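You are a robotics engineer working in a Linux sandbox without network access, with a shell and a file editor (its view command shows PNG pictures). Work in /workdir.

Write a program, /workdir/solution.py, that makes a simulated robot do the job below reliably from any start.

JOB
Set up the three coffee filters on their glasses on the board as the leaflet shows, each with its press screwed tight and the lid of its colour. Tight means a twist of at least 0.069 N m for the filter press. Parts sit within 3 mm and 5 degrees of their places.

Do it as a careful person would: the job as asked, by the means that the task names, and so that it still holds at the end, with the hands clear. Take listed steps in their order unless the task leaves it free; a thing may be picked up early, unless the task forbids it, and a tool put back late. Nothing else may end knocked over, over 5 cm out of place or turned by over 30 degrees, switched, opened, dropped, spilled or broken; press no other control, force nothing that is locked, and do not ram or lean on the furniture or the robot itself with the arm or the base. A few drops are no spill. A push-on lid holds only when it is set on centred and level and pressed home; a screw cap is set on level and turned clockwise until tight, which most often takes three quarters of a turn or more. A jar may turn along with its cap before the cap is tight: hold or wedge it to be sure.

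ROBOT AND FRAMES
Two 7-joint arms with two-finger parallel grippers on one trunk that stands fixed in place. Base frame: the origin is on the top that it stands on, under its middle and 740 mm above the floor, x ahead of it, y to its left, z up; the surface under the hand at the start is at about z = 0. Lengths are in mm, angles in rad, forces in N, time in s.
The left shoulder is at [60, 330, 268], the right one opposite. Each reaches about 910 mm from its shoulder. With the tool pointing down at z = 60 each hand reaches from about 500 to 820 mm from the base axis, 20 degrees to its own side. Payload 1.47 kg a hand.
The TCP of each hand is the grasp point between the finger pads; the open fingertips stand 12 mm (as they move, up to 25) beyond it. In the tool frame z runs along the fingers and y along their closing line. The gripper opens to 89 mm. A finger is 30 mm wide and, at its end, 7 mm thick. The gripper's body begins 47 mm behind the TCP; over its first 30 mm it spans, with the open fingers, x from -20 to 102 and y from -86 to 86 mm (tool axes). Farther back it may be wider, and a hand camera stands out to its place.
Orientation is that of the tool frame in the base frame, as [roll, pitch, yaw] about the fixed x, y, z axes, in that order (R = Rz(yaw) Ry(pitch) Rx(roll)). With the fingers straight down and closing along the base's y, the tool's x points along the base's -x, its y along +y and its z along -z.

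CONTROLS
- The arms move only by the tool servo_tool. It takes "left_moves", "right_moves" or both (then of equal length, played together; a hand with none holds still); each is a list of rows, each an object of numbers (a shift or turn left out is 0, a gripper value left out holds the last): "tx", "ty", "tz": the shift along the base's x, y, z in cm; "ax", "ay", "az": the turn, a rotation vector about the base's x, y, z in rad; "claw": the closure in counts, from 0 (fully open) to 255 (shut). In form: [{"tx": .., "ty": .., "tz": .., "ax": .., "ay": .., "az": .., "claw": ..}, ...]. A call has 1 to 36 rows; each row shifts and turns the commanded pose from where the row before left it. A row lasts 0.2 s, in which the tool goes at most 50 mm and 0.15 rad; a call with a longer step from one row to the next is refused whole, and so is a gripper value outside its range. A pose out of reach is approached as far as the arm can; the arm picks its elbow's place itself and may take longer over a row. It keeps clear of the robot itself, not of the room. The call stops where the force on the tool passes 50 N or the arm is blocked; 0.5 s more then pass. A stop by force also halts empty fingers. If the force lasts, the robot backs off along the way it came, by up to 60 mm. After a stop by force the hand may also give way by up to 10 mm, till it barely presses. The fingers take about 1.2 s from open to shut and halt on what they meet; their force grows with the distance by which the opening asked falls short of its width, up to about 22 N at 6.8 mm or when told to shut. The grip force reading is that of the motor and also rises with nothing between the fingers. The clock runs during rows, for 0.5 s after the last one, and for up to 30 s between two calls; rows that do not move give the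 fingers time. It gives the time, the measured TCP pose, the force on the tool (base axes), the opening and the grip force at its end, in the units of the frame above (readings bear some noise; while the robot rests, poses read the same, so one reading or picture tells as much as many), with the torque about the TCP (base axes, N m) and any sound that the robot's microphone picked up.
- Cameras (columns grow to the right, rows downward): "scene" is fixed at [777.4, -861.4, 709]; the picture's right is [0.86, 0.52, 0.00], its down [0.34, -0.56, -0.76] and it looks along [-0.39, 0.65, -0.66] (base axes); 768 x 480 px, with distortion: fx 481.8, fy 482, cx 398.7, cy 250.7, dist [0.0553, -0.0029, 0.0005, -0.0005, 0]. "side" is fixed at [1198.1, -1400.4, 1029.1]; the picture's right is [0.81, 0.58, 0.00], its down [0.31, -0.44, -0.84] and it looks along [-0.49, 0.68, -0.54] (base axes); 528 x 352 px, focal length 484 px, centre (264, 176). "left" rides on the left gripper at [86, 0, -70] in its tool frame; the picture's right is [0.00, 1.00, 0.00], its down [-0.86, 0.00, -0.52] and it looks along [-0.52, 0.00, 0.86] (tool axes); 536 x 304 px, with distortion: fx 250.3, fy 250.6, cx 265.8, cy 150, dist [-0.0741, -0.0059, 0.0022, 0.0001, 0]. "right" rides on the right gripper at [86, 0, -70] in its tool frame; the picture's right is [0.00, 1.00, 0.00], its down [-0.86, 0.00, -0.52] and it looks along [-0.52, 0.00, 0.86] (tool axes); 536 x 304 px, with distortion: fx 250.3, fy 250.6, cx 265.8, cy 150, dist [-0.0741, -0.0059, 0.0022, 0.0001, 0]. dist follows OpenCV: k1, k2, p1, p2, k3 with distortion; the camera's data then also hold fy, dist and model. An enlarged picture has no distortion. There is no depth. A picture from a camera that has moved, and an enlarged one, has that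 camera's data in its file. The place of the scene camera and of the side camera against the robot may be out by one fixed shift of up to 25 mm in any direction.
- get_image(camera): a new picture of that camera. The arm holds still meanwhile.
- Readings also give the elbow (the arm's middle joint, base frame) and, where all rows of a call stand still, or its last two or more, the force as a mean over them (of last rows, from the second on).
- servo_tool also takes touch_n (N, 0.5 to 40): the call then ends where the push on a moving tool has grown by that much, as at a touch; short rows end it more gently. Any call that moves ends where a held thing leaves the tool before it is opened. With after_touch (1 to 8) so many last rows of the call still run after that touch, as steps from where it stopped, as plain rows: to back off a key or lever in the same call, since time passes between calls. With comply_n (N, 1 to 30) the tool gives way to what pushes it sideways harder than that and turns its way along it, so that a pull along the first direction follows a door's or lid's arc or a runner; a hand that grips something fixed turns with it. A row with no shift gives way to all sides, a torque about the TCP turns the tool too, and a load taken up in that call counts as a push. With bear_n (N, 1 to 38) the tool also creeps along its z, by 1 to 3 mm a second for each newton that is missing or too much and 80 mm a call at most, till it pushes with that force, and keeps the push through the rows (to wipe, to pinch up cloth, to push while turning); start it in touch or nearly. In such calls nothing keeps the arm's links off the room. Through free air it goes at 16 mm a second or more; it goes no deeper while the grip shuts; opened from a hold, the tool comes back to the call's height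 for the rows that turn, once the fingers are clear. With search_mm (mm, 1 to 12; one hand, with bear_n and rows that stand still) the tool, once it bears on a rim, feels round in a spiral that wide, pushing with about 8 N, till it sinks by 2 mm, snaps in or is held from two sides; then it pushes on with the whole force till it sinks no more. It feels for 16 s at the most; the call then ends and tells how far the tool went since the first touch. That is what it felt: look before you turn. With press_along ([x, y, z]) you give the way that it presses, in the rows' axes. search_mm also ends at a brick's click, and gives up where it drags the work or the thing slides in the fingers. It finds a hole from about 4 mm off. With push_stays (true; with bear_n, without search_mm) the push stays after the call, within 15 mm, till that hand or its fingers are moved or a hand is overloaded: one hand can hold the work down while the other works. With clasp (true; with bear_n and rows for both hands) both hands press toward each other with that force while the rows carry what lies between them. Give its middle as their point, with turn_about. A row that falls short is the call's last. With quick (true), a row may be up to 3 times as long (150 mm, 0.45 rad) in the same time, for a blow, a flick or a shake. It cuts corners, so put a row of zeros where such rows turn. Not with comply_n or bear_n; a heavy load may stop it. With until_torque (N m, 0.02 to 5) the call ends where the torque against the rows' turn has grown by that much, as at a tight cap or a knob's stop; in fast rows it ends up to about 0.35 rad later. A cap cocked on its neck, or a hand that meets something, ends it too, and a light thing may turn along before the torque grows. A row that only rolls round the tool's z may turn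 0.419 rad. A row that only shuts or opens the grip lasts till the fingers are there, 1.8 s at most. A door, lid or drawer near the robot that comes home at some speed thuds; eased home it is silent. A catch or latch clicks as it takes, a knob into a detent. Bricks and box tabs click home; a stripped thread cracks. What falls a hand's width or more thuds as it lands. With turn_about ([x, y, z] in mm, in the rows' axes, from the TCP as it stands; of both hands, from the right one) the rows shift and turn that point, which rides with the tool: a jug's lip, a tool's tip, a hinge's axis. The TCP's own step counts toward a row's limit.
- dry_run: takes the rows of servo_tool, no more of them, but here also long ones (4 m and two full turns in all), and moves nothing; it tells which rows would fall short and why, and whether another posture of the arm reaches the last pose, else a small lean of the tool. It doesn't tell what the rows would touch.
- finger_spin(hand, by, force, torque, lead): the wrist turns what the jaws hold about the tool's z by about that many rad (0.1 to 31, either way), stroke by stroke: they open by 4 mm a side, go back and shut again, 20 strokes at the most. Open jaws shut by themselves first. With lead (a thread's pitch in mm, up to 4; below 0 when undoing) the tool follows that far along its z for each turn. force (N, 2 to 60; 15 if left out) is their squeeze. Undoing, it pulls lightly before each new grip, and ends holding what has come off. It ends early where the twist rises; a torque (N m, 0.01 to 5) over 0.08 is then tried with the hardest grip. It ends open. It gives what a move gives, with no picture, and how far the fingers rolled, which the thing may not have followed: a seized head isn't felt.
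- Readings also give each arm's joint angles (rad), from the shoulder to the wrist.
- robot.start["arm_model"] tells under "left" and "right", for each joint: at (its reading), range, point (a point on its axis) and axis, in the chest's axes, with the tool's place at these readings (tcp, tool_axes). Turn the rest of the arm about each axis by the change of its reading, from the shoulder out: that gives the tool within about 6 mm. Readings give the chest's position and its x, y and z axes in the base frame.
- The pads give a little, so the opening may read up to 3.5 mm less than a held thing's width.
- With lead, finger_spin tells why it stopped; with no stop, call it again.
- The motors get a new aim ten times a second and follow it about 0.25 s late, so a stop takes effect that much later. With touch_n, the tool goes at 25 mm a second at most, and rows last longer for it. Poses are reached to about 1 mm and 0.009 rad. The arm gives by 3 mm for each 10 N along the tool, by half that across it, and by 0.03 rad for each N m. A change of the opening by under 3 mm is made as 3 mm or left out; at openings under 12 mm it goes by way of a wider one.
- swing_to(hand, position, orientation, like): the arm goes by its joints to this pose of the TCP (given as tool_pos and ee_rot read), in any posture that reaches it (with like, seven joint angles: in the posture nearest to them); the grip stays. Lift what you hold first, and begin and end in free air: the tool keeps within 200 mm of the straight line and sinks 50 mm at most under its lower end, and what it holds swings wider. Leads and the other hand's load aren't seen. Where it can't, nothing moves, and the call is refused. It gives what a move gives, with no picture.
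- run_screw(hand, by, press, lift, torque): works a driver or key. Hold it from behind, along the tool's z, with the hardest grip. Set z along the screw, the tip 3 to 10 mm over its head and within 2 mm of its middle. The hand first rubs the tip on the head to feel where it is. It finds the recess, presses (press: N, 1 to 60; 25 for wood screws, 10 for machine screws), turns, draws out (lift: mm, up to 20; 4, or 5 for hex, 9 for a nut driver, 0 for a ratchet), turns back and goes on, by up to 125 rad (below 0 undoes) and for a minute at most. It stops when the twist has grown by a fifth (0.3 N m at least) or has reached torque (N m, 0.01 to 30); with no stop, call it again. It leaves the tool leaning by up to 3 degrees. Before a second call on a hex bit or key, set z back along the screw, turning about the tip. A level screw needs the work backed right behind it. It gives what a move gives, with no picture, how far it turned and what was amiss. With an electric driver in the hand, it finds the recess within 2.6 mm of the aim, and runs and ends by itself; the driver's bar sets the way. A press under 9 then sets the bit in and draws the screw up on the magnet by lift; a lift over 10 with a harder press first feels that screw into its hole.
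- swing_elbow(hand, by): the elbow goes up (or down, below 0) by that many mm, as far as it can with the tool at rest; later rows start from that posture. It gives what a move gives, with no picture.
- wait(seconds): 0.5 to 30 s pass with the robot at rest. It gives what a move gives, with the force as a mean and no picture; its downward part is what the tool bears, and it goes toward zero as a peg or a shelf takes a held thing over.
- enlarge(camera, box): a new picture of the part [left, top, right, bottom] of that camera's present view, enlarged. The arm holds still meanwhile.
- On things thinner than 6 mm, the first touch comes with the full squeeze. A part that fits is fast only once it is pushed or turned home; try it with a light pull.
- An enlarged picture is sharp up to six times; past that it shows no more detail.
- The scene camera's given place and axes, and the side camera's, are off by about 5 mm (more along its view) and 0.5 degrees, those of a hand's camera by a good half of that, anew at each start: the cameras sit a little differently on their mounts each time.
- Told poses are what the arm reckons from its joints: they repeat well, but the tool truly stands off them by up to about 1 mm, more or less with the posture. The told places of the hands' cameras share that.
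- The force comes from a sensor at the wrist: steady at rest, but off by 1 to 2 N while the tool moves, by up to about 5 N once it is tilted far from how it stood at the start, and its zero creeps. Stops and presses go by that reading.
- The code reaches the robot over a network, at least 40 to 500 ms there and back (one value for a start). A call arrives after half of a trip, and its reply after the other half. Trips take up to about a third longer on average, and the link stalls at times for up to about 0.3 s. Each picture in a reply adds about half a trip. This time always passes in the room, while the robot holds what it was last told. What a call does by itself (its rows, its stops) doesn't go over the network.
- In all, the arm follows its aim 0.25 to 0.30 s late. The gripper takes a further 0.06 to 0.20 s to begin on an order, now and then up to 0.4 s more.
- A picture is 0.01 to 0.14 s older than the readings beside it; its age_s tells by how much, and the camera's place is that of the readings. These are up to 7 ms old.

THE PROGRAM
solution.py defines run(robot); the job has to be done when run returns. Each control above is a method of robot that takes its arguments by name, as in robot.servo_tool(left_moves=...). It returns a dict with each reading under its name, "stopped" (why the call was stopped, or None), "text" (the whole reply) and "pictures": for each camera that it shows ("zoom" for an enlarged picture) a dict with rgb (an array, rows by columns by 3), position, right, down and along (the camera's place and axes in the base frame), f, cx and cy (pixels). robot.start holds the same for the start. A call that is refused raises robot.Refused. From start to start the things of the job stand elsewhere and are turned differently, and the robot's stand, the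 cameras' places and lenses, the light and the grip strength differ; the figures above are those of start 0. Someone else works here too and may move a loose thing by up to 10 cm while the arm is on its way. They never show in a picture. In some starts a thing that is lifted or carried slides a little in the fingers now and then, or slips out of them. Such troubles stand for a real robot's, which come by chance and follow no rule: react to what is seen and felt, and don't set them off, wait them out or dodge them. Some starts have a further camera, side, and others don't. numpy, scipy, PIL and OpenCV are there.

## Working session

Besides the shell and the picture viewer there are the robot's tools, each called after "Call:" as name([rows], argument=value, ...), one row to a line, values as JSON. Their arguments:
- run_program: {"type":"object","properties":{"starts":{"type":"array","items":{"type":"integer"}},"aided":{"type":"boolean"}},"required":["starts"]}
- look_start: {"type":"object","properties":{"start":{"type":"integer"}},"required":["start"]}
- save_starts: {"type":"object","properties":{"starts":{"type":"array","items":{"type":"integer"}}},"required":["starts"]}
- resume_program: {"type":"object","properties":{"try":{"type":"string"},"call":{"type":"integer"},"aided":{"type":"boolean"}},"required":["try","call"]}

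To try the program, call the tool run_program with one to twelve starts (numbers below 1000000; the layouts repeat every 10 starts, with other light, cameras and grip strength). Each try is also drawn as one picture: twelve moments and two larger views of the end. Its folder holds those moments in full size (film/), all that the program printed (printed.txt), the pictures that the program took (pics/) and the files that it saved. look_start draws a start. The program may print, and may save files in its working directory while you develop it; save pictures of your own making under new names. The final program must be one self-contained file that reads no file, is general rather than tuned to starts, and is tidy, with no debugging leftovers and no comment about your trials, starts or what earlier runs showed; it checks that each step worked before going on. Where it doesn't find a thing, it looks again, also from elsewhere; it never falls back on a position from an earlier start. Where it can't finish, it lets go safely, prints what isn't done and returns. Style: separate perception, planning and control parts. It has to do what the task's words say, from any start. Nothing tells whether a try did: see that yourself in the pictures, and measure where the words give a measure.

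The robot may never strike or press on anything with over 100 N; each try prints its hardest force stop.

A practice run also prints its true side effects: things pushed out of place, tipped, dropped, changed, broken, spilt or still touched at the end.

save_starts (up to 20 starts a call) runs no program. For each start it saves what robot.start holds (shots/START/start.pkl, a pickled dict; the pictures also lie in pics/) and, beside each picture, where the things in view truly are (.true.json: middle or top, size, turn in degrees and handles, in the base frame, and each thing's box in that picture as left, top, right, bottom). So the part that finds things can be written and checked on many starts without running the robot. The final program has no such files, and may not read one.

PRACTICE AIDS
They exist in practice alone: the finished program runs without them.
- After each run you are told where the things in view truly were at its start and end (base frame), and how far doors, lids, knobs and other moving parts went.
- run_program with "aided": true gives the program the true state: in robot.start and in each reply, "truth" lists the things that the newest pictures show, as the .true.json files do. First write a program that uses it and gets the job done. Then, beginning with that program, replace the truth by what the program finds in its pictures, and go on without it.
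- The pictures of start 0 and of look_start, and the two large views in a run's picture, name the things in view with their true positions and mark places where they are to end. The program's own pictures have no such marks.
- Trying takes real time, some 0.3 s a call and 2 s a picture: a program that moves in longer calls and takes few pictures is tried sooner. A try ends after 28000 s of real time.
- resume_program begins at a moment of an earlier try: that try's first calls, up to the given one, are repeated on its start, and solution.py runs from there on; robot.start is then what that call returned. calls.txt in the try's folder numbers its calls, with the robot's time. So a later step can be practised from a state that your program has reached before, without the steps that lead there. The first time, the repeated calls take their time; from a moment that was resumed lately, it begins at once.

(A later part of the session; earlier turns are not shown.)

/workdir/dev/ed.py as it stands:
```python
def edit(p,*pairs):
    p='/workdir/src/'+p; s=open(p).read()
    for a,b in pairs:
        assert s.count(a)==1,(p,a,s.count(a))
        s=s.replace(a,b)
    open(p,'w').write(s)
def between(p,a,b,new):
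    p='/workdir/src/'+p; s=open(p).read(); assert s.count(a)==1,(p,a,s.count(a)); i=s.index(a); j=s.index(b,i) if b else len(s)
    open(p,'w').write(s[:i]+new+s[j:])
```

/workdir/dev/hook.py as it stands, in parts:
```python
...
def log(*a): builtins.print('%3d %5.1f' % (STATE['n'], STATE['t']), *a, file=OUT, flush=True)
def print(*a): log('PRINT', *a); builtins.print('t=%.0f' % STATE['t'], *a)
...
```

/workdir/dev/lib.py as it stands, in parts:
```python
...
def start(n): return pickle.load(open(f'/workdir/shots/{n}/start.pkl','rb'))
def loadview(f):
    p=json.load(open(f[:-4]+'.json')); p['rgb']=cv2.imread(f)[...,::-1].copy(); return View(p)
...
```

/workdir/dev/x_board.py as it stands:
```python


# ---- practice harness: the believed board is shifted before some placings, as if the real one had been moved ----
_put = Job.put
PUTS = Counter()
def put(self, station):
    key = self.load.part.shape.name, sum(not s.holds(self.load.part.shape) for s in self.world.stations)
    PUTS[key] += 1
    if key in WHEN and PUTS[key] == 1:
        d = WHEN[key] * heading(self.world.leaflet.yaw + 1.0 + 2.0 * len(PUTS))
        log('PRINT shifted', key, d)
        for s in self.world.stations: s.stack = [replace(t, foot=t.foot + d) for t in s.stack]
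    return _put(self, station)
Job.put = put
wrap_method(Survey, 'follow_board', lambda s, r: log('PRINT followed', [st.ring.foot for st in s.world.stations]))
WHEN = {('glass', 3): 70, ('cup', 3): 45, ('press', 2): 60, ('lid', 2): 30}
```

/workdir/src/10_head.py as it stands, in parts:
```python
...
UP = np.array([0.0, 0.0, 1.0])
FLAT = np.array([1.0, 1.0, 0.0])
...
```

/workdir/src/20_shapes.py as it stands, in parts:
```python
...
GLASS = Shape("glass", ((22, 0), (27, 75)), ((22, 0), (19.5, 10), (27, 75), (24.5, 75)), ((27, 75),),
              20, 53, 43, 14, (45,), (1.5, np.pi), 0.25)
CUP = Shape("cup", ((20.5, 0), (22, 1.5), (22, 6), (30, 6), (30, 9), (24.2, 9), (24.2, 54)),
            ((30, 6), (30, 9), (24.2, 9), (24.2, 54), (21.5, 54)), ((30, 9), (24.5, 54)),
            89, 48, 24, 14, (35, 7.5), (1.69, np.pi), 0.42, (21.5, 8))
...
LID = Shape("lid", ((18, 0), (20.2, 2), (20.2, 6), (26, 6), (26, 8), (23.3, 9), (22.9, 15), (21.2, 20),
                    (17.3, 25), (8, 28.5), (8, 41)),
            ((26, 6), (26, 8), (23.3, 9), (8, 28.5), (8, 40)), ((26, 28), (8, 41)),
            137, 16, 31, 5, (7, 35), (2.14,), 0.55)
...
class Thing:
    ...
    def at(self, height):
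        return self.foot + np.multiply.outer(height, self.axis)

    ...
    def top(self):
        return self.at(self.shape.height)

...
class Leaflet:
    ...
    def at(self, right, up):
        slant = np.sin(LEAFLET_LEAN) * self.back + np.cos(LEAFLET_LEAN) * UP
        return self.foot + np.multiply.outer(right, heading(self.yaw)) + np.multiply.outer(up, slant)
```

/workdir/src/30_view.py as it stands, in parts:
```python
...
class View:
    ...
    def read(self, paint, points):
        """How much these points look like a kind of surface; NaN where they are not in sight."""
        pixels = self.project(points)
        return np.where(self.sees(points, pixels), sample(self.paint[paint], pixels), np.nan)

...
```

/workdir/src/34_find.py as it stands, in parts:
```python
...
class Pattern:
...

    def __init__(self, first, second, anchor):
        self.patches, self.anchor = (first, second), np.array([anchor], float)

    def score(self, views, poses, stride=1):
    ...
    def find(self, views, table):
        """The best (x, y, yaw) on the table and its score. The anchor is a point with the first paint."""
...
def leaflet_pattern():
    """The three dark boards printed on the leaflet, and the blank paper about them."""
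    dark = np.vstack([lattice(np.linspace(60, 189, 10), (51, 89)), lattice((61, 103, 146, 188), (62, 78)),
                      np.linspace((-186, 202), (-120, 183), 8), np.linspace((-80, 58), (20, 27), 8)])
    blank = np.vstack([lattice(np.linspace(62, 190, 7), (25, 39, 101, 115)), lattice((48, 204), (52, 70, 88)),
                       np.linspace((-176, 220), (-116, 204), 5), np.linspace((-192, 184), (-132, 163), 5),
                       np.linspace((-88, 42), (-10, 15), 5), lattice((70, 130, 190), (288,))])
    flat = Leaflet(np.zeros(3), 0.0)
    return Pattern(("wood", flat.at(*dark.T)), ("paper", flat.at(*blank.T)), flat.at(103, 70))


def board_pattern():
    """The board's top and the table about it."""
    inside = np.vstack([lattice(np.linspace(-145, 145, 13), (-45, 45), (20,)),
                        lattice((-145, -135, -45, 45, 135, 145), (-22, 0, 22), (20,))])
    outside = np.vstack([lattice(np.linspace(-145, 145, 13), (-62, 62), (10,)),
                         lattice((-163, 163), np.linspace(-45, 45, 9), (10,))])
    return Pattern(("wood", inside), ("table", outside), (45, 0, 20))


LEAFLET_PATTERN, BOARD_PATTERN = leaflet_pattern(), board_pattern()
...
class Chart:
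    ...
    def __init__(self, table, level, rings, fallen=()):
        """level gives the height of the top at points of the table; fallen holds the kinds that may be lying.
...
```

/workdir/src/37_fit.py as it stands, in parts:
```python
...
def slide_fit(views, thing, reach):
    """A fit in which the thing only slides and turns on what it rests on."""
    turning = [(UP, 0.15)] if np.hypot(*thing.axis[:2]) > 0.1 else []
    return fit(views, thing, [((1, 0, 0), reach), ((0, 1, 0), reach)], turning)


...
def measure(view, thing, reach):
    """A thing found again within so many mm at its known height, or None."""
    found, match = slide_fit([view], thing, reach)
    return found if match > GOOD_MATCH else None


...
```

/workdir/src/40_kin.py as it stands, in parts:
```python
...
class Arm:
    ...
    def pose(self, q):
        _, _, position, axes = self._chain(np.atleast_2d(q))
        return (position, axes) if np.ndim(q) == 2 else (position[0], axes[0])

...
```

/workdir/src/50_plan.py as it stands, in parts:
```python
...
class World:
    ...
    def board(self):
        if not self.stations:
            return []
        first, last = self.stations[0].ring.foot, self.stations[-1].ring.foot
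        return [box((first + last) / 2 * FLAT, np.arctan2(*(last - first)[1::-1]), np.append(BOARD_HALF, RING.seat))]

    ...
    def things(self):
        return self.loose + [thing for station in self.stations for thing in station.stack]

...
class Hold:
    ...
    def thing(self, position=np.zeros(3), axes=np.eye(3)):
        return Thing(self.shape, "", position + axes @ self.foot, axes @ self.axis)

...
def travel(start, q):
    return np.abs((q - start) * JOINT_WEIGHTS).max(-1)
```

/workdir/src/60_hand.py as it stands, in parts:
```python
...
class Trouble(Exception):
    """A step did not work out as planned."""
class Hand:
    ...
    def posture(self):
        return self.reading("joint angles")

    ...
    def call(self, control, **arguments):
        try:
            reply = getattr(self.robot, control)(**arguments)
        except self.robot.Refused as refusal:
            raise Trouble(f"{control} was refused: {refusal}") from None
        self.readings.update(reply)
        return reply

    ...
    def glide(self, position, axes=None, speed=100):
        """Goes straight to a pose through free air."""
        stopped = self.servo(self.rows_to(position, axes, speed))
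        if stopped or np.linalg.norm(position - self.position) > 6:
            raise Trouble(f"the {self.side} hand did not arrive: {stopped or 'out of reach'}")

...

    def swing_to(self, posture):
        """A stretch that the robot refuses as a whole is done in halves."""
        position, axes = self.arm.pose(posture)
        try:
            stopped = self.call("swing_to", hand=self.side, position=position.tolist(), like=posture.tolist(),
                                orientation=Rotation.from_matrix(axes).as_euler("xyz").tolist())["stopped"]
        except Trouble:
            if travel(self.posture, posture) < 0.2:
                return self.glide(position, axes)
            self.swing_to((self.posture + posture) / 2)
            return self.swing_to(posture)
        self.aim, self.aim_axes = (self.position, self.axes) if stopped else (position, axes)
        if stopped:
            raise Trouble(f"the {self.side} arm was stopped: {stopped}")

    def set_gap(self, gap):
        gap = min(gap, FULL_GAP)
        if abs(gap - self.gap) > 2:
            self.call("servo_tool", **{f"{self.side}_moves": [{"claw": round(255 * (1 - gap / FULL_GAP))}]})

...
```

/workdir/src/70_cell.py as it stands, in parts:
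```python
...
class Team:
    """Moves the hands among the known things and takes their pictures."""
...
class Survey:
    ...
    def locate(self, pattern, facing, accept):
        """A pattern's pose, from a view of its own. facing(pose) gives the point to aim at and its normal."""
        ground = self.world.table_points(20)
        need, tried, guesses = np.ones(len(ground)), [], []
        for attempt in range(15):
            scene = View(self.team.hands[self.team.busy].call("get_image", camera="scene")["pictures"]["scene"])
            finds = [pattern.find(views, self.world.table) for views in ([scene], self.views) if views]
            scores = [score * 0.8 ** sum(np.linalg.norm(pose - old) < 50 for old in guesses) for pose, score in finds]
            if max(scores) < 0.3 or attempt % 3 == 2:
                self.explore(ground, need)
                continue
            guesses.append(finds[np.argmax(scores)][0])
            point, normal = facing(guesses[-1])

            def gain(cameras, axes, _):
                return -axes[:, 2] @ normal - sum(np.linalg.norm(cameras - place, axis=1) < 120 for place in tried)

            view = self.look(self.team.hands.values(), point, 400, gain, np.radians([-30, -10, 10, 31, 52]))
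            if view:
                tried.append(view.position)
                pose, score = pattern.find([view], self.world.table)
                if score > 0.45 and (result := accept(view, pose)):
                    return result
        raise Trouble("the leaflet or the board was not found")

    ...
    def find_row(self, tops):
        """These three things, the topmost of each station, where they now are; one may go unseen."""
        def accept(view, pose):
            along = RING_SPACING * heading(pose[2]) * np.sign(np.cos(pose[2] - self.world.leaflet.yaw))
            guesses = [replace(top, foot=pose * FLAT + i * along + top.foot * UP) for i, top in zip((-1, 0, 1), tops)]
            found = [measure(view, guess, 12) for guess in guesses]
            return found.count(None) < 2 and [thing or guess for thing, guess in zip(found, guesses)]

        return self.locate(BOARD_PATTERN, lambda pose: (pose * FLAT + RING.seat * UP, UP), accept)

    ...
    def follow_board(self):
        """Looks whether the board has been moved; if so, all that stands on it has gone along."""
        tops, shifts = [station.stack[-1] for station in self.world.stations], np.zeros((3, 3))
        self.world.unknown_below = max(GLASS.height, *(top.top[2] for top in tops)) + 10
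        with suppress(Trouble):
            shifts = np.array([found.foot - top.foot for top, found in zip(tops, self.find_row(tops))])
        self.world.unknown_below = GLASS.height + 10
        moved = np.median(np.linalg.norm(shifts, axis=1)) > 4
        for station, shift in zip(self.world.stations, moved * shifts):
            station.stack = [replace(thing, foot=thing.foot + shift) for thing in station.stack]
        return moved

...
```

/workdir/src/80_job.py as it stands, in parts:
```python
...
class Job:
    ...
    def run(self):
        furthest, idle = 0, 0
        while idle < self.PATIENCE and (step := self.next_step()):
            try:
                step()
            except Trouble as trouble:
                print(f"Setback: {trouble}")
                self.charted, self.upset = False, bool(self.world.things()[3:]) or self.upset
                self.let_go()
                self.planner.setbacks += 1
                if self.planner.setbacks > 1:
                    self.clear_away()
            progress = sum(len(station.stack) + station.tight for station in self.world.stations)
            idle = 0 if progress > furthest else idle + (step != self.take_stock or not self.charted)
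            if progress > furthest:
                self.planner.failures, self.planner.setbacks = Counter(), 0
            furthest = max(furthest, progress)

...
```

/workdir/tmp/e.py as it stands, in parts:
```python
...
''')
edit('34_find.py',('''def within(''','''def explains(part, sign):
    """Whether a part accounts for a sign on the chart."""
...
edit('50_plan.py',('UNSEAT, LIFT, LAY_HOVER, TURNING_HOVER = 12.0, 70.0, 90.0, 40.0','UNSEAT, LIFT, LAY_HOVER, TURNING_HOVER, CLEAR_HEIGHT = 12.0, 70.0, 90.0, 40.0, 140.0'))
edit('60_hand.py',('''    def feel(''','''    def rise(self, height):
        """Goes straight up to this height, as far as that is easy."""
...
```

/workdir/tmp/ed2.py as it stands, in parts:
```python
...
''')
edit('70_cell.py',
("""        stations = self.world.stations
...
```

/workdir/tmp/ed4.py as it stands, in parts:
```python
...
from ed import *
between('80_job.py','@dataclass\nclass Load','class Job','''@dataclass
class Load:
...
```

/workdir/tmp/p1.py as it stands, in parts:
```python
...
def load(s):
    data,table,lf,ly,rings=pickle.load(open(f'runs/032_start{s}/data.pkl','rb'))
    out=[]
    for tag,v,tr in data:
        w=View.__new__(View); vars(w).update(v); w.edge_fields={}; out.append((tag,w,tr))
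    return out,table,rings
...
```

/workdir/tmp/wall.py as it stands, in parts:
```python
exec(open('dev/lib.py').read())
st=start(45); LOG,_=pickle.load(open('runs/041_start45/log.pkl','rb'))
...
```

```bash
cd /workdir && python3 - <<'EOF'
exec(open('dev/ed.py').read())
edit('70_cell.py',('''tops, shifts = [station.stack[-1] for station in self.world.stations], np.zeros((3, 3))
        self.world.unknown_below = max(GLASS.height, *(top.top[2] for top in tops)) + 10''','''tops, shifts = [station.socket for station in self.world.stations], np.zeros((3, 3))
        self.world.unknown_below = max(GLASS.height, *(thing.top[2] for thing in self.world.things())) + 10'''))
between('60_hand.py','    def swing_to(self, posture):','    def set_gap','''    def swing_to(self, posture, splits=3):
        """A stretch that the robot refuses as a whole is done in halves."""
        position, axes = self.arm.pose(posture)
        try:
            stopped = self.call("swing_to", hand=self.side, position=position.tolist(), like=posture.tolist(),
                                orientation=Rotation.from_matrix(axes).as_euler("xyz").tolist())["stopped"]
        except Trouble:
            if travel(self.posture, posture) < 0.2:
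                return self.glide(position, axes)
            if not splits:
                raise
            self.swing_to((self.posture + posture) / 2, splits - 1)
            return self.swing_to(posture, splits - 1)
        self.aim, self.aim_axes = (self.position, self.axes) if stopped else (position, axes)
        if stopped:
            raise Trouble(f"the {self.side} arm was stopped: {stopped}")

''')
EOF
cat > tmp/b46.py <<'EOF'
exec(open('dev/lib.py').read())
st=start(6)
class R: start=st
w=Team(R).world; ims=[]
for f in sorted(glob.glob('runs/046_start46/pics/*.png')):
    k,cam=os.path.basename(f)[:-4].split('_'); k=int(k)
    if 805<k<875 and cam=='left' or 805<k<875 and cam=='right':
        v=loadview(f); p,s=BOARD_PATTERN.find([v],w.table); 
        ms=[slide_fit([v],Thing(sh,'',np.array([*xy,sh.seat])),12)[1] for sh,xy in ((LID,(375,343)),(CUP,(292,297)),(CUP,(211,250)))]
        print(k,cam,p,'%.2f'%s,np.array(ms))
EOF
python3 tmp/b46.py; cat runs/0[1-4]*/out.txt | grep REFUSED | grep -o "'like': \[[^]]*\]" | awk -F'[][,]' '{printf "%.1f %.1f %.1f %.1f %.1f %.1f\n",$2,$3,$4,$5,$6,$7}' | sort | uniq -c | sort -rn | head -20; grep -c REFUSED runs/0[3-4]*/out.txt | grep -v ":0"
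```

```text
826 left [363.03 333.5    0.52] 0.19 [0. 0. 0.]
867 left [371.97 336.5    3.66] 0.35 [0.54 0.71 0.73]
871 left [290.03 293.5    0.52] 0.42 [0.57 0.68 0.73]
    966 -1.7 -1.4 -0.1 2.4 0.2 2.6
    965 -1.5 -1.4 -0.2 2.4 0.2 2.6
      5 1.4 0.3 -0.0 2.0 0.0 0.9
      5 -0.1 -1.5 0.5 2.5 0.4 2.1
      2 -1.8 -1.5 -0.1 2.4 0.1 2.7
      1 2.1 0.2 -0.7 2.5 0.5 -0.5
      1 1.1 0.2 0.0 2.3 1.8 -0.6
      1 1.0 0.4 0.0 2.0 1.4 -0.4
      1 1.0 0.3 0.0 2.1 1.6 -0.5
      1 0.4 1.1 0.0 0.9 0.1 0.4
      1 0.4 -0.3 1.0 2.4 -0.2 1.0
      1 0.3 -0.5 0.7 2.0 0.0 1.5
      1 0.1 0.2 -0.0 2.2 1.0 0.6
      1 -1.6 -1.3 -0.2 2.3 0.2 2.6
      1 -0.3 0.7 0.0 1.3 0.6 1.5
runs/034_start6/out.txt:5
runs/035_start36/out.txt:1
runs/035_start38/out.txt:1
runs/040_start44/out.txt:2
runs/041_start46/out.txt:1
runs/046_start46/out.txt:1934
```

```bash
cd /workdir && python3 - <<'EOF'
import glob,pickle,numpy as np
Q=[]
for f in sorted(glob.glob('runs/0[34]*/log.pkl')):
    try: LOG,_=pickle.load(open(f,'rb'))
    except Exception as e: continue
    Q+=[k['like'] for s,c,k,r in LOG if c=='swing_to']
Q=np.array(Q); print(len(Q), np.sort(Q[:,1])[:40].round(2), np.percentile(Q[:,1],[1,5]))
EOF
python3 - <<'EOF'
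exec(open('/workdir/dev/ed.py').read())
edit('34_find.py',('''    def __init__(self, first, second, anchor):
        self.patches, self.anchor = (first, second), np.array([anchor], float)
''','''    def __init__(self, first, second, anchor, good_score):
        self.patches, self.anchor, self.good_score = (first, second), np.array([anchor], float), good_score
'''),('flat.at(103, 70))','flat.at(103, 70), 0.45)'),('(45, 0, 20))','(45, 0, 20), 0.3)'))
edit('70_cell.py',('if score > 0.45 and (result','if score > pattern.good_score and (result'),
('''where they now are; one may go unseen."""''','''where they now are on the board."""'''),
('''            guesses = [replace(top, foot=pose * FLAT + i * along + top.foot * UP) for i, top in zip((-1, 0, 1), tops)]
            found = [measure(view, guess, 12) for guess in guesses]
            return found.count(None) < 2 and [thing or guess for thing, guess in zip(found, guesses)]
''','''            found = [measure(view, replace(top, foot=pose * FLAT + i * along + top.foot * UP), 12)
                     for i, top in zip((-1, 0, 1), tops)]
            return all(found) and found
'''),('for attempt in range(15):','for attempt in range(9):'),
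('''            if max(scores) < 0.3 or''','''            if max(scores) < 0.6 * pattern.good_score or'''),
('''            finds = [pattern.find(views, self.world.table) for views in ([scene], self.views) if views]
''','''            finds = [pattern.find(views, self.world.table) for views in ([scene], self.views[-8:]) if views]
'''))
EOF
sed -n '/def locate/,/def calibrate/p' src/70_cell.py
```

```text
2966 [-1.83 -1.81 -1.81 -1.71 -1.71 -1.69 -1.69 -1.68 -1.68 -1.65 -1.63 -1.63
 -1.63 -1.63 -1.63 -1.63 -1.63 -1.62 -1.61 -1.61 -1.61 -1.53 -1.53 -1.53
 -1.53 -1.53 -1.53 -1.53 -1.53 -1.52 -1.52 -1.48 -1.47 -1.47 -1.44 -1.44
 -1.44 -1.43 -1.43 -1.41] [-1.52222254 -0.98695155]
    def locate(self, pattern, facing, accept):
        """A pattern's pose, from a view of its own. facing(pose) gives the point to aim at and its normal."""
        ground = self.world.table_points(20)
        need, tried, guesses = np.ones(len(ground)), [], []
        for attempt in range(9):
            scene = View(self.team.hands[self.team.busy].call("get_image", camera="scene")["pictures"]["scene"])
            finds = [pattern.find(views, self.world.table) for views in ([scene], self.views[-8:]) if views]
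            scores = [score * 0.8 ** sum(np.linalg.norm(pose - old) < 50 for old in guesses) for pose, score in finds]
            if max(scores) < 0.6 * pattern.good_score or attempt % 3 == 2:
                self.explore(ground, need)
                continue
            guesses.append(finds[np.argmax(scores)][0])
            point, normal = facing(guesses[-1])

            def gain(cameras, axes, _):
                return -axes[:, 2] @ normal - sum(np.linalg.norm(cameras - place, axis=1) < 120 for place in tried)

            view = self.look(self.team.hands.values(), point, 400, gain, np.radians([-30, -10, 10, 31, 52]))
            if view:
                tried.append(view.position)
                pose, score = pattern.find([view], self.world.table)
                if score > pattern.good_score and (result := accept(view, pose)):
                    return result
        raise Trouble("the leaflet or the board was not found")

    def find_leaflet(self):
        """Returns the colours that the leaflet shows, from its left to its right."""
        def facing(pose):
            leaflet = Leaflet(pose * FLAT, pose[2])
            return leaflet.at(40, 110), leaflet.normal

        def accept(view, pose):
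            leaflet = Leaflet(pose * FLAT, pose[2])
            colours = read_colours(view, leaflet)
            return colours and (leaflet, colours)

        self.world.leaflet, colours = self.locate(LEAFLET_PATTERN, facing, accept)
        self.world.unknown_below = GLASS.height + 10
        for view in self.views:
            view.shade(self.world.tall_bodies())
        return colours

    def find_row(self, tops):
        """These three things, the topmost of each station, where they now are on the board."""
        def accept(view, pose):
            along = RING_SPACING * heading(pose[2]) * np.sign(np.cos(pose[2] - self.world.leaflet.yaw))
            found = [measure(view, replace(top, foot=pose * FLAT + i * along + top.foot * UP), 12)
                     for i, top in zip((-1, 0, 1), tops)]
            return all(found) and found

        return self.locate(BOARD_PATTERN, lambda pose: (pose * FLAT + RING.seat * UP, UP), accept)

    def find_board(self):
        colours = self.find_leaflet()
        rings = self.find_row([Thing(RING, "gold", RING.seat * UP)] * 3)
        self.world.stations = [Station([ring], colour) for ring, colour in zip(rings, colours)]

    def follow_board(self):
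        """Looks whether the board has been moved; if so, all that stands on it has gone along."""
        tops, shifts = [station.socket for station in self.world.stations], np.zeros((3, 3))
        self.world.unknown_below = max(GLASS.height, *(thing.top[2] for thing in self.world.things())) + 10
        with suppress(Trouble):
            shifts = np.array([found.foot - top.foot for top, found in zip(tops, self.find_row(tops))])
        self.world.unknown_below = GLASS.height + 10
        moved = np.median(np.linalg.norm(shifts, axis=1)) > 4
        for station, shift in zip(self.world.stations, moved * shifts):
            station.stack = [replace(thing, foot=thing.foot + shift) for thing in station.stack]
        return moved

    def calibrate(self, side):
```

```bash
cd /workdir && python3 - <<'EOF'
exec(open('/workdir/dev/ed.py').read())
edit('80_job.py',('''            except Trouble as trouble:
''','''            except (Trouble, ValueError, IndexError) as trouble:      # the latter: a search that came up empty
'''))
edit('70_cell.py',('"""These three things, the topmost of each station, where','"""These three things, one of each station, where'))
EOF
./build.sh dev/x_board.py
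```

```text
2500 solution.py
```

Call:
run_program(starts=[46], aided=true)

```text
start 46: the program ran to its end; ended at 3231 s after 1757 calls; force stops 0; side effects: none; picture: runs/047_start46/film.png
truly, at the start (base frame, mm): serving board middle [292.0, 297.0, 14.0], turned -150.0 degrees; small glass middle [492.0, 388.0, 38.0], turned -141.0 degrees; red filter cup middle [112.0, 27.0, 27.0], turned -134.0 degrees; red filter lid middle [355.0, 525.0, 21.0], turned -145.0 degrees; small glass middle [617.0, 372.0, 38.0], turned -156.0 degrees; gold filter cup middle [121.0, -113.0, 27.0], turned -146.0 degrees; gold filter lid middle [436.0, 447.0, 21.0], turned -116.0 degrees; small glass middle [650.0, 497.0, 38.0], turned -163.0 degrees; blue filter cup middle [214.0, 59.0, 27.0], turned -154.0 degrees; blue filter lid middle [582.0, 590.0, 21.0], turned -150.0 degrees; filter press middle [136.0, 160.0, 23.0], turned -151.0 degrees; filter press middle [22.0, 160.0, 23.0], turned -143.0 degrees; filter press middle [79.0, -49.0, 23.0], turned -125.0 degrees; leaflet middle [436.0, 61.0, 133.0], turned -135.0 degrees
truly, at the end (base frame, mm): serving board middle [292.0, 297.0, 14.0], turned -150.0 degrees; small glass middle [210.0, 252.0, 58.0], turned -41.0 degrees; red filter cup middle [376.0, 343.0, 116.0], turned 5.0 degrees; red filter lid middle [376.0, 342.0, 158.0], turned -110.0 degrees; small glass middle [375.0, 343.0, 58.0], turned 129.0 degrees; gold filter cup middle [590.0, 401.0, 27.0], turned -123.0 degrees; gold filter lid middle [411.0, 579.0, 21.0], turned -68.0 degrees; small glass middle [292.0, 299.0, 58.0], turned 71.0 degrees; blue filter cup middle [209.0, 252.0, 116.0], turned -29.0 degrees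; blue filter lid middle [582.0, 590.0, 21.0], turned -150.0 degrees; filter press middle [376.0, 343.0, 134.0], turned 82.0 degrees; filter press middle [590.0, 401.0, 45.0], turned -71.0 degrees; filter press middle [209.0, 252.0, 134.0], turned 120.0 degrees
t=106 Setback: the gold ring is not where it was
t=361 Setback: the glass is not where it was
t=687 Setback: the gold cup is not where it was
t=1158 Setback: the gold cup is not where it was
t=1480 Setback: a press is missing
t=1669 Setback: a press is missing
t=1806 Setback: a press is missing
t=2068 Setback: a press is missing
t=2354 Setback: the press does not come tight
t=2525 Setback: a press is missing
t=2706 Setback: things on the table have moved
t=3002 Setback: the press does not come tight
t=3230 Not done: the cup of the gold filter; the press of the gold filter; the lid of the gold filter; the press of the blue filter; the lid of the blue filter; tightening the press of the gold filter; tightening the press of the blue filter
```

```bash
cd /workdir && ls && wc -l src/*.py && grep -E "PRINT|follow|SITS|IDENT" runs/047_start46/out.txt | tail -50 | cut -c1-200
```

```text
build.sh
dev
pics
runs
shots
solution.py
src
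src_v1
start0
tmp
    63 src/10_head.py
   130 src/20_shapes.py
   142 src/30_view.py
   208 src/34_find.py
   211 src/37_fit.py
   329 src/40_kin.py
   498 src/50_plan.py
   175 src/60_hand.py
   320 src/70_cell.py
   329 src/80_job.py
  2405 total
1241 2188.1 IDENT ['pale glass', 'pale press'] [146.  218.   37.5] 0 -> None
1329 2353.6 PRINT Setback: the press does not come tight
1343 2374.9 IDENT ['pale press', 'blue lid'] [378.7 343.7 192. ] None -> None
1343 2374.9 SITS red lid True [-0.5 -1.3 -3.6] lean 6.0 m 0.57 ev 23 err [ 2.7  1.7 -0.5] tilt 0
1343 2374.9 SITS press False [-1.5  3.9 -0.6] lean 2.2 m 0.41 ev 4 err [ 1.7 -2.5  3. ] tilt 0
1343 2374.9 IDENT ['pale press', 'blue lid'] [294.7 293.5 157. ] None -> None
1343 2374.9 SITS gold cup True [-0.2  0.2 -0.2] lean 1.0 m 0.58 ev 82 err [ 1.7 -2.5  0. ] tilt 0
1343 2374.9 SITS blue lid False [ 0.1  2.5 -4. ] lean 10.7 m 0.36 ev -26 err [-166.7  -94.4   -0.5] tilt 0
1343 2374.9 IDENT ['pale press', 'blue lid'] [209.3 247.6 157. ] None -> None
1343 2374.9 SITS press False [-0.1  3.6 -0.1] lean 7.0 m 0.35 ev 2 err [ 1.  -4.4  3. ] tilt 0
1343 2374.9 SITS press False [0.7 3.8 0.2] lean 7.3 m 0.35 ev -0 err [ 0.3 -4.4  3. ] tilt 0
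1343 2374.9 IDENT ['pale press', 'blue lid'] [209.3 247.6 157. ] None -> None
1343 2374.9 SITS blue cup True [ 0.3  3.5 -2.2] lean 2.2 m 0.61 ev 81 err [ 0.3 -4.4  0. ] tilt 0
1352 2418.7 IDENT ['blue cup', 'blue lid'] [582.  586.   20.5] 0 -> blue lid lean 0 brg 0 at [582.3 589.4  20.5] m 0.72 ev 39 err [ 0.3 -0.6 -0.5] tilt 0
1394 2494.9 IDENT ['pale glass', 'pale press'] [-18. 326.  23.] 0 -> None
1408 2524.6 PRINT Setback: a press is missing
1421 2539.2 IDENT ['pale press'] [378.7 343.7 192. ] None -> None
1421 2539.2 SITS red lid True [-2.  -1.1 -0.6] lean 0.8 m 0.66 ev 24 err [ 2.7  1.7 -0.5] tilt 0
1421 2539.2 SITS press False [-4.5  0.7 -5.7] lean 8.8 m 0.46 ev 6 err [ 1.7 -2.5  3. ] tilt 0
1421 2539.2 IDENT ['pale press'] [294.7 293.5 157. ] None -> None
1421 2539.2 SITS gold cup True [-1.3  2.3 -0.4] lean 0.2 m 0.69 ev 96 err [ 1.7 -2.5  0. ] tilt 0
1421 2539.2 SITS press False [-0.3  5.3 -4.8] lean 0.3 m 0.45 ev 12 err [ 0.3 -4.4  3. ] tilt 0
1421 2539.2 IDENT ['pale press'] [209.3 247.6 157. ] None -> None
1421 2539.2 SITS blue cup False [-0.5  5.3 -0.8] lean 0.7 m 0.73 ev 91 err [ 0.3 -4.4  0. ] tilt 0
1421 2539.2 SITS blue cup False [-0.5  5.  -0.9] lean 0.7 m 0.73 ev 91 err [ 0.3 -4.1  0. ] tilt 0
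1421 2539.2 IDENT ['pale press', 'blue cup'] [209.3 247.9 109. ] None -> blue cup lean 1 brg -40 at [208.7 252.9 115.1] m 0.73 ev 91 err [-0.3  0.9 -0.9] tilt 0
1466 2649.8 IDENT ['pale glass', 'pale press'] [-22. 314.  23.] 0 -> None
1492 2706.2 PRINT Setback: things on the table have moved
1504 2719.4 IDENT ['pale press', 'blue cup'] [378.7 343.7 192. ] None -> None
1504 2719.4 SITS red lid True [-2.6 -1.5  0.1] lean 1.4 m 0.65 ev 27 err [ 2.7  1.7 -0.5] tilt 0
1504 2719.4 SITS press True [ 0.  -3.7 -1.2] lean 16.2 m 0.44 ev 2 err [ 1.7 -2.5  3. ] tilt 0
1504 2719.4 SITS blue cup True [-0.4  5.  -0. ] lean 0.6 m 0.70 ev 94 err [ 0.3 -4.1  0. ] tilt 0
1548 2806.9 IDENT ['pale glass', 'pale press'] [ 122.  -478.    37.5] 0 -> None
1563 2837.6 IDENT ['pale glass', 'pale press'] [-26. 322.  23.] 0 -> None
1650 3002.5 PRINT Setback: the press does not come tight
1664 3019.5 IDENT ['pale press'] [378.7 343.7 192. ] None -> None
1664 3019.5 SITS red lid True [-0.7 -2.  -1.3] lean 0.9 m 0.63 ev 35 err [ 2.7  1.7 -0.5] tilt 0
1664 3019.5 IDENT ['pale press'] [294.7 293.5 157. ] None -> None
1664 3019.5 SITS press False [ 2.7 -0.1 -3.6] lean 12.5 m 0.37 ev 10 err [ 1.6 -4.2  2.9] tilt 0
1664 3019.5 SITS press False [ 1.6  1.1 -3.7] lean 12.3 m 0.37 ev 10 err [ 2.7 -5.5  3. ] tilt 0
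1664 3019.5 IDENT ['pale press'] [294.7 293.5 157. ] None -> None
1664 3019.5 SITS gold cup False [-1.4  4.4 -1.4] lean 0.4 m 0.70 ev 97 err [ 2.7 -5.5  0. ] tilt 0
1664 3019.5 SITS gold cup False [ 0.1  4.  -1.5] lean 0.3 m 0.70 ev 97 err [ 1.2 -5.1  0. ] tilt 0
1664 3019.5 IDENT ['gold cup', 'pale press'] [293.2 293.9 109. ] None -> gold cup lean 0 brg -45 at [293.2 297.9 114.6] m 0.70 ev 97 err [ 1.2 -1.1 -1.4] tilt 0
1664 3019.5 SITS press False [ 1.3  2.8 -5.7] lean 1.1 m 0.36 ev 17 err [ 0.3 -4.1  3. ] tilt 0
1664 3019.5 IDENT ['pale press'] [209.3 247.9 157. ] None -> None
1664 3019.5 SITS blue cup True [ 0.9  3.  -1.9] lean 0.6 m 0.72 ev 97 err [ 0.3 -4.1  0. ] tilt 0
1679 3079.7 IDENT ['pale glass', 'pale press'] [494. 262.  23.] 0 -> None
1754 3223.6 IDENT ['gold cup'] [590. 400.  27.] 0 -> gold cup lean 0 brg 0 at [590.7 400.4  27. ] m 0.69 ev 73 err [ 0.7 -0.6  0. ] tilt 0
1757 3230.4 PRINT Not done: the cup of the gold filter; the press of the gold filter; the lid of the gold filter; the press of the blue filter; the lid of the blue filter; tightening the press of the 
```

```bash
cd /workdir && cat src/80_job.py
```

```text
# ======================================================================================
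# The job
# ======================================================================================

@dataclass
class Load:
    """A part in a hand. looks is the hold as the hand's picture suggests it, which is a little biased."""
    hand: Hand
    part: Thing
    hold: Hold
    looks: Hold


def see_hold(view, hold, doubt):
    """The hold that a hand's picture of its own load suggests, or None.

    One picture tells depth and tilt poorly, so each wider search must raise the match by doubt to be believed.
    """
    position, axes = tool_pose_of(view)
    x, y, z = axes.T
    pads = position + (fingertip_reach(hold.width) - hold.shape.grip_depth) * z
    held, best = fit([view], hold.thing(position, axes), [(y, 1)])
    for shifts, tilts, margin in (([(x, 2), (z, 2)], [(y, 0.05)], doubt), ([(UP, 24)], [], 0.1),
                                  ([(x, 10), (z, 10)], [(y, 0.25)], 0.1)):
        moved, match = fit([view], held, shifts + [(y, 1)], tilts, pads)
        if match > best + margin:
            held = moved
        best = max(best, match)
    return hold.seen_as(held, position, axes) if best > GOOD_MATCH else None


class Job:
    PATIENCE = 14           # steps in a row that may bring the job no further
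    RUN_FORCE, TIGHT_FORCES, TIGHT_TORQUE = 9, (27, 32, 36), 0.12
    THREAD_TURN = 2.98 * 2 * np.pi

    def __init__(self, robot):
        self.team = Team(robot)
        self.world, self.planner, self.survey = self.team.world, self.team.planner, Survey(self.team)
        self.load = None
        self.charted = False        # whether the loose parts are known
        self.upset = False          # whether anything has gone wrong so far
        self.inspected = False      # whether the stations have been looked over since the last part was set

    def run(self):
        furthest, idle = 0, 0
        while idle < self.PATIENCE and (step := self.next_step()):
            try:
                step()
            except (Trouble, ValueError, IndexError) as trouble:      # the latter: a search that came up empty
                print(f"Setback: {trouble}")
                self.charted, self.upset = False, bool(self.world.things()[3:]) or self.upset
                self.let_go()
                self.planner.setbacks += 1
                if self.planner.setbacks > 1:
                    self.clear_away()
            progress = sum(len(station.stack) + station.tight for station in self.world.stations)
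            idle = 0 if progress > furthest else idle + (step != self.take_stock or not self.charted)
            if progress > furthest:
                self.planner.failures, self.planner.setbacks = Counter(), 0
            furthest = max(furthest, progress)

    def next_step(self):
        """The leaflet's order: all glasses, all cups, all presses, each screwed tight, then all lids."""
        world = self.world
        if not world.stations:
            return self.find_bearings
        for side in HANDS:
            if side not in self.survey.calibrated:
                return partial(self.survey.calibrate, side)
        if not self.charted:
            return self.take_stock
        if strays := [part for part in world.loose if part.level > 10]:
            return partial(self.relocate, strays)
        for shape in STEPS:
            for station in world.stations:
                if shape is PRESS and station.holds(PRESS) and not station.tight:
                    return partial(self.screw, station)
            if waiting := [station for station in world.stations if not station.holds(shape)]:
                return partial(self.transfer, shape, waiting)
        return None if self.inspected else self.inspect

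    def find_bearings(self):
        for hand in self.team.hands.values():
            hand.rise(380)
        self.survey.find_board()

    def take_stock(self):
        if self.upset:
            self.world.unknown_below = GLASS.height + 10
            self.survey.review_stations()
        self.survey.find_parts(self.upset)
        self.charted = True

    def inspect(self):
        self.survey.review_stations()
        self.inspected, self.charted = True, not self.world.missing()
        self.upset |= not self.charted

    def transfer(self, shape, stations):
        """Sets one part of this shape in its place; far parts and far stations come first."""
        def remoteness(thing):
            return -min(np.linalg.norm(thing.foot - hand.arm.shoulder) for hand in self.team.hands.values())

        parts = sorted((part for part in self.world.loose if part.shape is shape), key=remoteness)
        moves = [(part, station) for station in sorted(stations, key=lambda station: remoteness(station.ring))
                 for part in parts if part.kind in station.wanted() and part.standing]
        if not parts:
            raise Trouble(f"a {shape.name} is missing")
        rests = self.team.rests()
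        plan = self.planner.transfer(moves, self.team.postures(), rests, self.team.busy)
        if not plan:
            return self.relocate(parts)
        pick, station = plan
        self.take(pick, rests)
        self.put(station)

    def relocate(self, parts):
        """Sets one of these parts, or else what hems it in, on a free spot of the table."""
        def nearness(thing):
            return min(np.linalg.norm(thing.middle - part.middle) for part in parts)

        rests = self.team.rests()
        neighbours = sorted((part for part in self.world.loose if 0 < nearness(part) < 110), key=nearness)
        for part in parts + neighbours:
            if pick := self.planner.relocation(part, self.team.postures(), rests):
                self.take(pick, rests)
                near = self.set_down() + part.shape.height / 2 * UP
                self.world.unknown_below = GLASS.height + 10
                found = self.survey.examine(near, [part.kind])
                if not found:
                    raise Trouble(f"the {part} is not where it was set down")
                self.world.loose.append(found)
                self.world.unknown_below = 0
                return
        raise Trouble(f"the {parts[0]} cannot be reached")

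    def take(self, pick, rests):
        part, hold = pick.part, pick.hold

        def aim(reach):
            found = measure(self.team.close_up(hand, part), part, reach)
            if not found:
                raise Trouble(f"the {part} is not where it was")
            part.foot, part.axis = found.foot, found.axis
            return hold.tool_pose(part.foot, pick.yaw, part.axis)

        self.planner.failures[pick.side, hold.tilt] += 1
        hand = self.team.engage(pick.side, rests)
        hand.set_gap(hold.open_gap)
        self.team.go(hand, pick.posture)
        if not self.survey.unchanged(hand):
            raise Trouble("things on the table have moved")
        try:
            position, axes = hold.tool_pose(part.foot, pick.yaw, part.axis)
            hand.glide(position - hold.standoff * axes[:, 2], axes)
            position, axes = aim(12)
            hand.glide(position - hold.standoff * axes[:, 2], axes)
            if hand.feel(position, 5, 25):
                if np.linalg.norm(position - hand.position) > 4:
                    raise Trouble(f"the fingers met something on the way to the {part}")
                hand.glide(hand.position + 2 * UP)
            elif part.standing and np.linalg.norm((position := aim(6)[0]) - hand.position) > 1.2:
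                hand.glide(position)
            hand.set_gap(0)
            if abs(hand.gap - hold.width) > 3.5:
                raise Trouble(f"the {part} is not between the fingers as it should be")
            view = self.team.close_up(hand, part)
        finally:
            self.world.loose.remove(part)
        if part.standing:
            hold = hold.seen_as(measure(view, part, 3) or part, *tool_pose_of(view))
        self.load = Load(hand, part, hold, see_hold(view, hold, 0) or hold)
        hand.glide(hand.aim + UNSEAT * UP, speed=40)
        hand.glide(hand.aim + pick.lift)

    def present_hold(self, doubt):
        """How the part sits in the fingers now; it may have slid since the grasp."""
        load = self.load
        hand, hold = load.hand, load.hold
        if abs(hand.gap - hold.width) > 4:
            raise Trouble(f"the {load.part} has slipped out")
        looks = see_hold(self.team.close_up(hand, hold.thing(hand.position, hand.axes)), load.looks, doubt)
        if not looks:
            raise Trouble(f"the {load.part} cannot be made out in the fingers")
        load.hold = replace(hold, tilt=hold.tilt + looks.tilt - load.looks.tilt,
                            foot=hold.foot + (looks.foot - load.looks.foot) * [1, 0, 1])
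        load.looks = looks
        return load.hold

    def put(self, station):
        hand, part, hold = self.load.hand, self.load.part, self.load.hold
        shape, socket = part.shape, station.socket
        depth = socket.top[2] - shape.seat
        place = self.planner.place(hand.side, hand.posture, self.team.partner(hand).posture, hold, station)
        if not place:
            raise Trouble(f"the {part} cannot be brought to its place")
        self.team.go(hand, place.posture, hold)
        lookout = hand.position
        for doubt in (0.12, 0.05, 0.0):
            hold = self.present_hold(doubt)
            held = hold.thing(hand.position, hand.axes)
            found = measure(self.team.close_up(hand, socket, station.stack, held), socket, 7)
            if not found:
                raise Trouble(f"the {socket} is not where it was")
            socket.foot = found.foot
            position, axes = hold.tool_pose(station.seat(shape), place.yaw)
            above = position + (place.hover - shape.seat) * UP
            hand.glide(above, axes)
            hand.glide(position + (depth + 6) * UP, axes, 70)
            if hand.feel(position - 12 * UP, 3, 10) and hand.position[2] - position[2] < depth / 2:
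                break
            hand.glide(above)
            hand.glide(lookout)
        else:
            raise Trouble(f"the {part} does not go into its place")
        hand.set_gap(hold.release_gap)
        self.load, self.inspected = None, False
        station.stack.append(replace(part, foot=station.seat(shape)))
        hand.glide(above)
        if shape is not PRESS:      # a press is checked by touch, as it is screwed
            self.check_top(hand, station)

    def check_top(self, hand, station):
        top = station.stack[-1]
        found = measure(self.team.close_up(hand, top, station.stack), top, 6)
        if not found or np.linalg.norm(found.foot - top.foot) > 3:
            raise Trouble(f"the {top} does not sit in its place")
        top.foot = found.foot

    def screw(self, station):
        """Runs the press down its thread and tightens it, with the shut fingertips on its knob.

        The push that drives the knob also keeps the cup from turning along on its glass.
        """
        rests, press = self.team.rests(), station.stack[-1]
        plans = [(side, self.planner.turning(side, self.team.hands[side].posture, rests[other(side)], station))
                 for side in (self.team.busy, other(self.team.busy))]
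        side, plan = max(plans, key=lambda entry: min(entry[1][2], 3) if entry[1] else 0)
        if not plan:
            raise Trouble("no hand can turn this press")
        hand, (posture, yaw, stroke) = self.team.engage(side, rests), plan
        hand.set_gap(0)
        self.team.go(hand, posture)
        cup = measure(self.team.close_up(hand, station.socket, station.stack), station.socket, 7)
        if not cup:
            raise Trouble(f"the {station.socket} is not where it was")
        knob = np.append(cup.foot[:2], PRESS.seat + PRESS.height + fingertip_reach(0))
        poised, heights = knob + 4 * UP, []
        hand.glide(knob + 20 * UP, tool_axes(yaw, 0))
        if hand.feel(poised, 3, 15):
            raise Trouble("the press stands too high")

        def work(force, angle, step):
            """One stroke; whether the twist ended it."""
            if np.linalg.norm((hand.position - knob) * FLAT) > 1.2:
                hand.glide(poised, tool_axes(yaw, 0))
            if not hand.feel(knob - 8 * UP, 3, 10):
                raise Trouble("the press's knob was not felt")
            heights.append(hand.position[2])
            turned, firm = hand.press_and_turn(knob, force, min(angle, stroke), step, self.TIGHT_TORQUE)
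            station.turned += max(turned, 0.3)
            station.sunk += heights[-2:][0] - heights[-1]
            press.foot = np.append(cup.foot[:2], PRESS.seat - np.clip(station.sunk, 0, 3))
            hand.roll_back(poised, turned)
            return firm

        for force in self.TIGHT_FORCES:
            goal = max(self.THREAD_TURN, station.turned + np.pi)
            while station.turned < goal - 0.1:
                work(self.RUN_FORCE, goal - station.turned, 0.35)
            if work(force, 1.5, 0.14) and station.sunk > 1.2:
                station.tight = True
                break
        hand.glide(knob + TURNING_HOVER * UP)
        if not station.tight:
            raise Trouble("the press does not come tight")

    def set_down(self):
        """Sets the held part on a free spot of the table, and returns that spot."""
        hand, part, hold = self.load.hand, self.load.part, self.load.hold
        lay = self.planner.lay(hand.side, hand.posture, self.team.partner(hand).posture, hold)
        if not lay:
            raise Trouble(f"the {part} cannot be set down")
        self.team.go(hand, lay.posture, hold)
        hand.glide(lay.position + 35 * UP, lay.axes)
        hand.feel(lay.position + 8 * UP, 3, 25) or hand.feel(lay.position - 12 * UP, 3, 10)
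        hand.set_gap(hold.release_gap)
        self.load = None
        hand.glide(hand.aim - hold.standoff * lay.axes[:, 2] + 10 * UP, speed=50)
        hand.rise(CLEAR_HEIGHT)
        return lay.spot

    def let_go(self):
        """Sets down what is still held and gets the hand clear, as far as that can be done."""
        hand = self.team.hands[self.team.busy]
        with suppress(Trouble):
            if self.load and hand.gap > self.load.hold.width - 4:
                hand.back_off()
                self.set_down()
        with suppress(Trouble):
            if self.load and hand.gap > self.load.hold.width - 4:
                hand.feel(hand.position * FLAT, 3, 25)
        self.load = None
        with suppress(Trouble):
            if hand.position[2] < CLEAR_HEIGHT + 40:
                hand.set_gap(max(hand.gap + 12, 30))
                hand.back_off()
                hand.rise(CLEAR_HEIGHT)

    def clear_away(self):
        with suppress(Trouble):
            self.team.engage(other(self.team.busy), self.team.rests())

    def undone(self):
        """What is still to do, in words."""
        if not self.world.stations:
            return ["everything, as the board was not found"]
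        lacking = [f"the {shape.name} of the {station.colour} filter" for station in self.world.stations
                   for shape, _ in station.wanted()]
        return lacking + [f"tightening the press of the {station.colour} filter" for station in self.world.stations
                          if not station.tight]


def run(robot):
    job = Job(robot)
    job.run()
    job.clear_away()
    print("Not done: " + "; ".join(job.undone()) if job.undone() else "The three filters are set up.")
```

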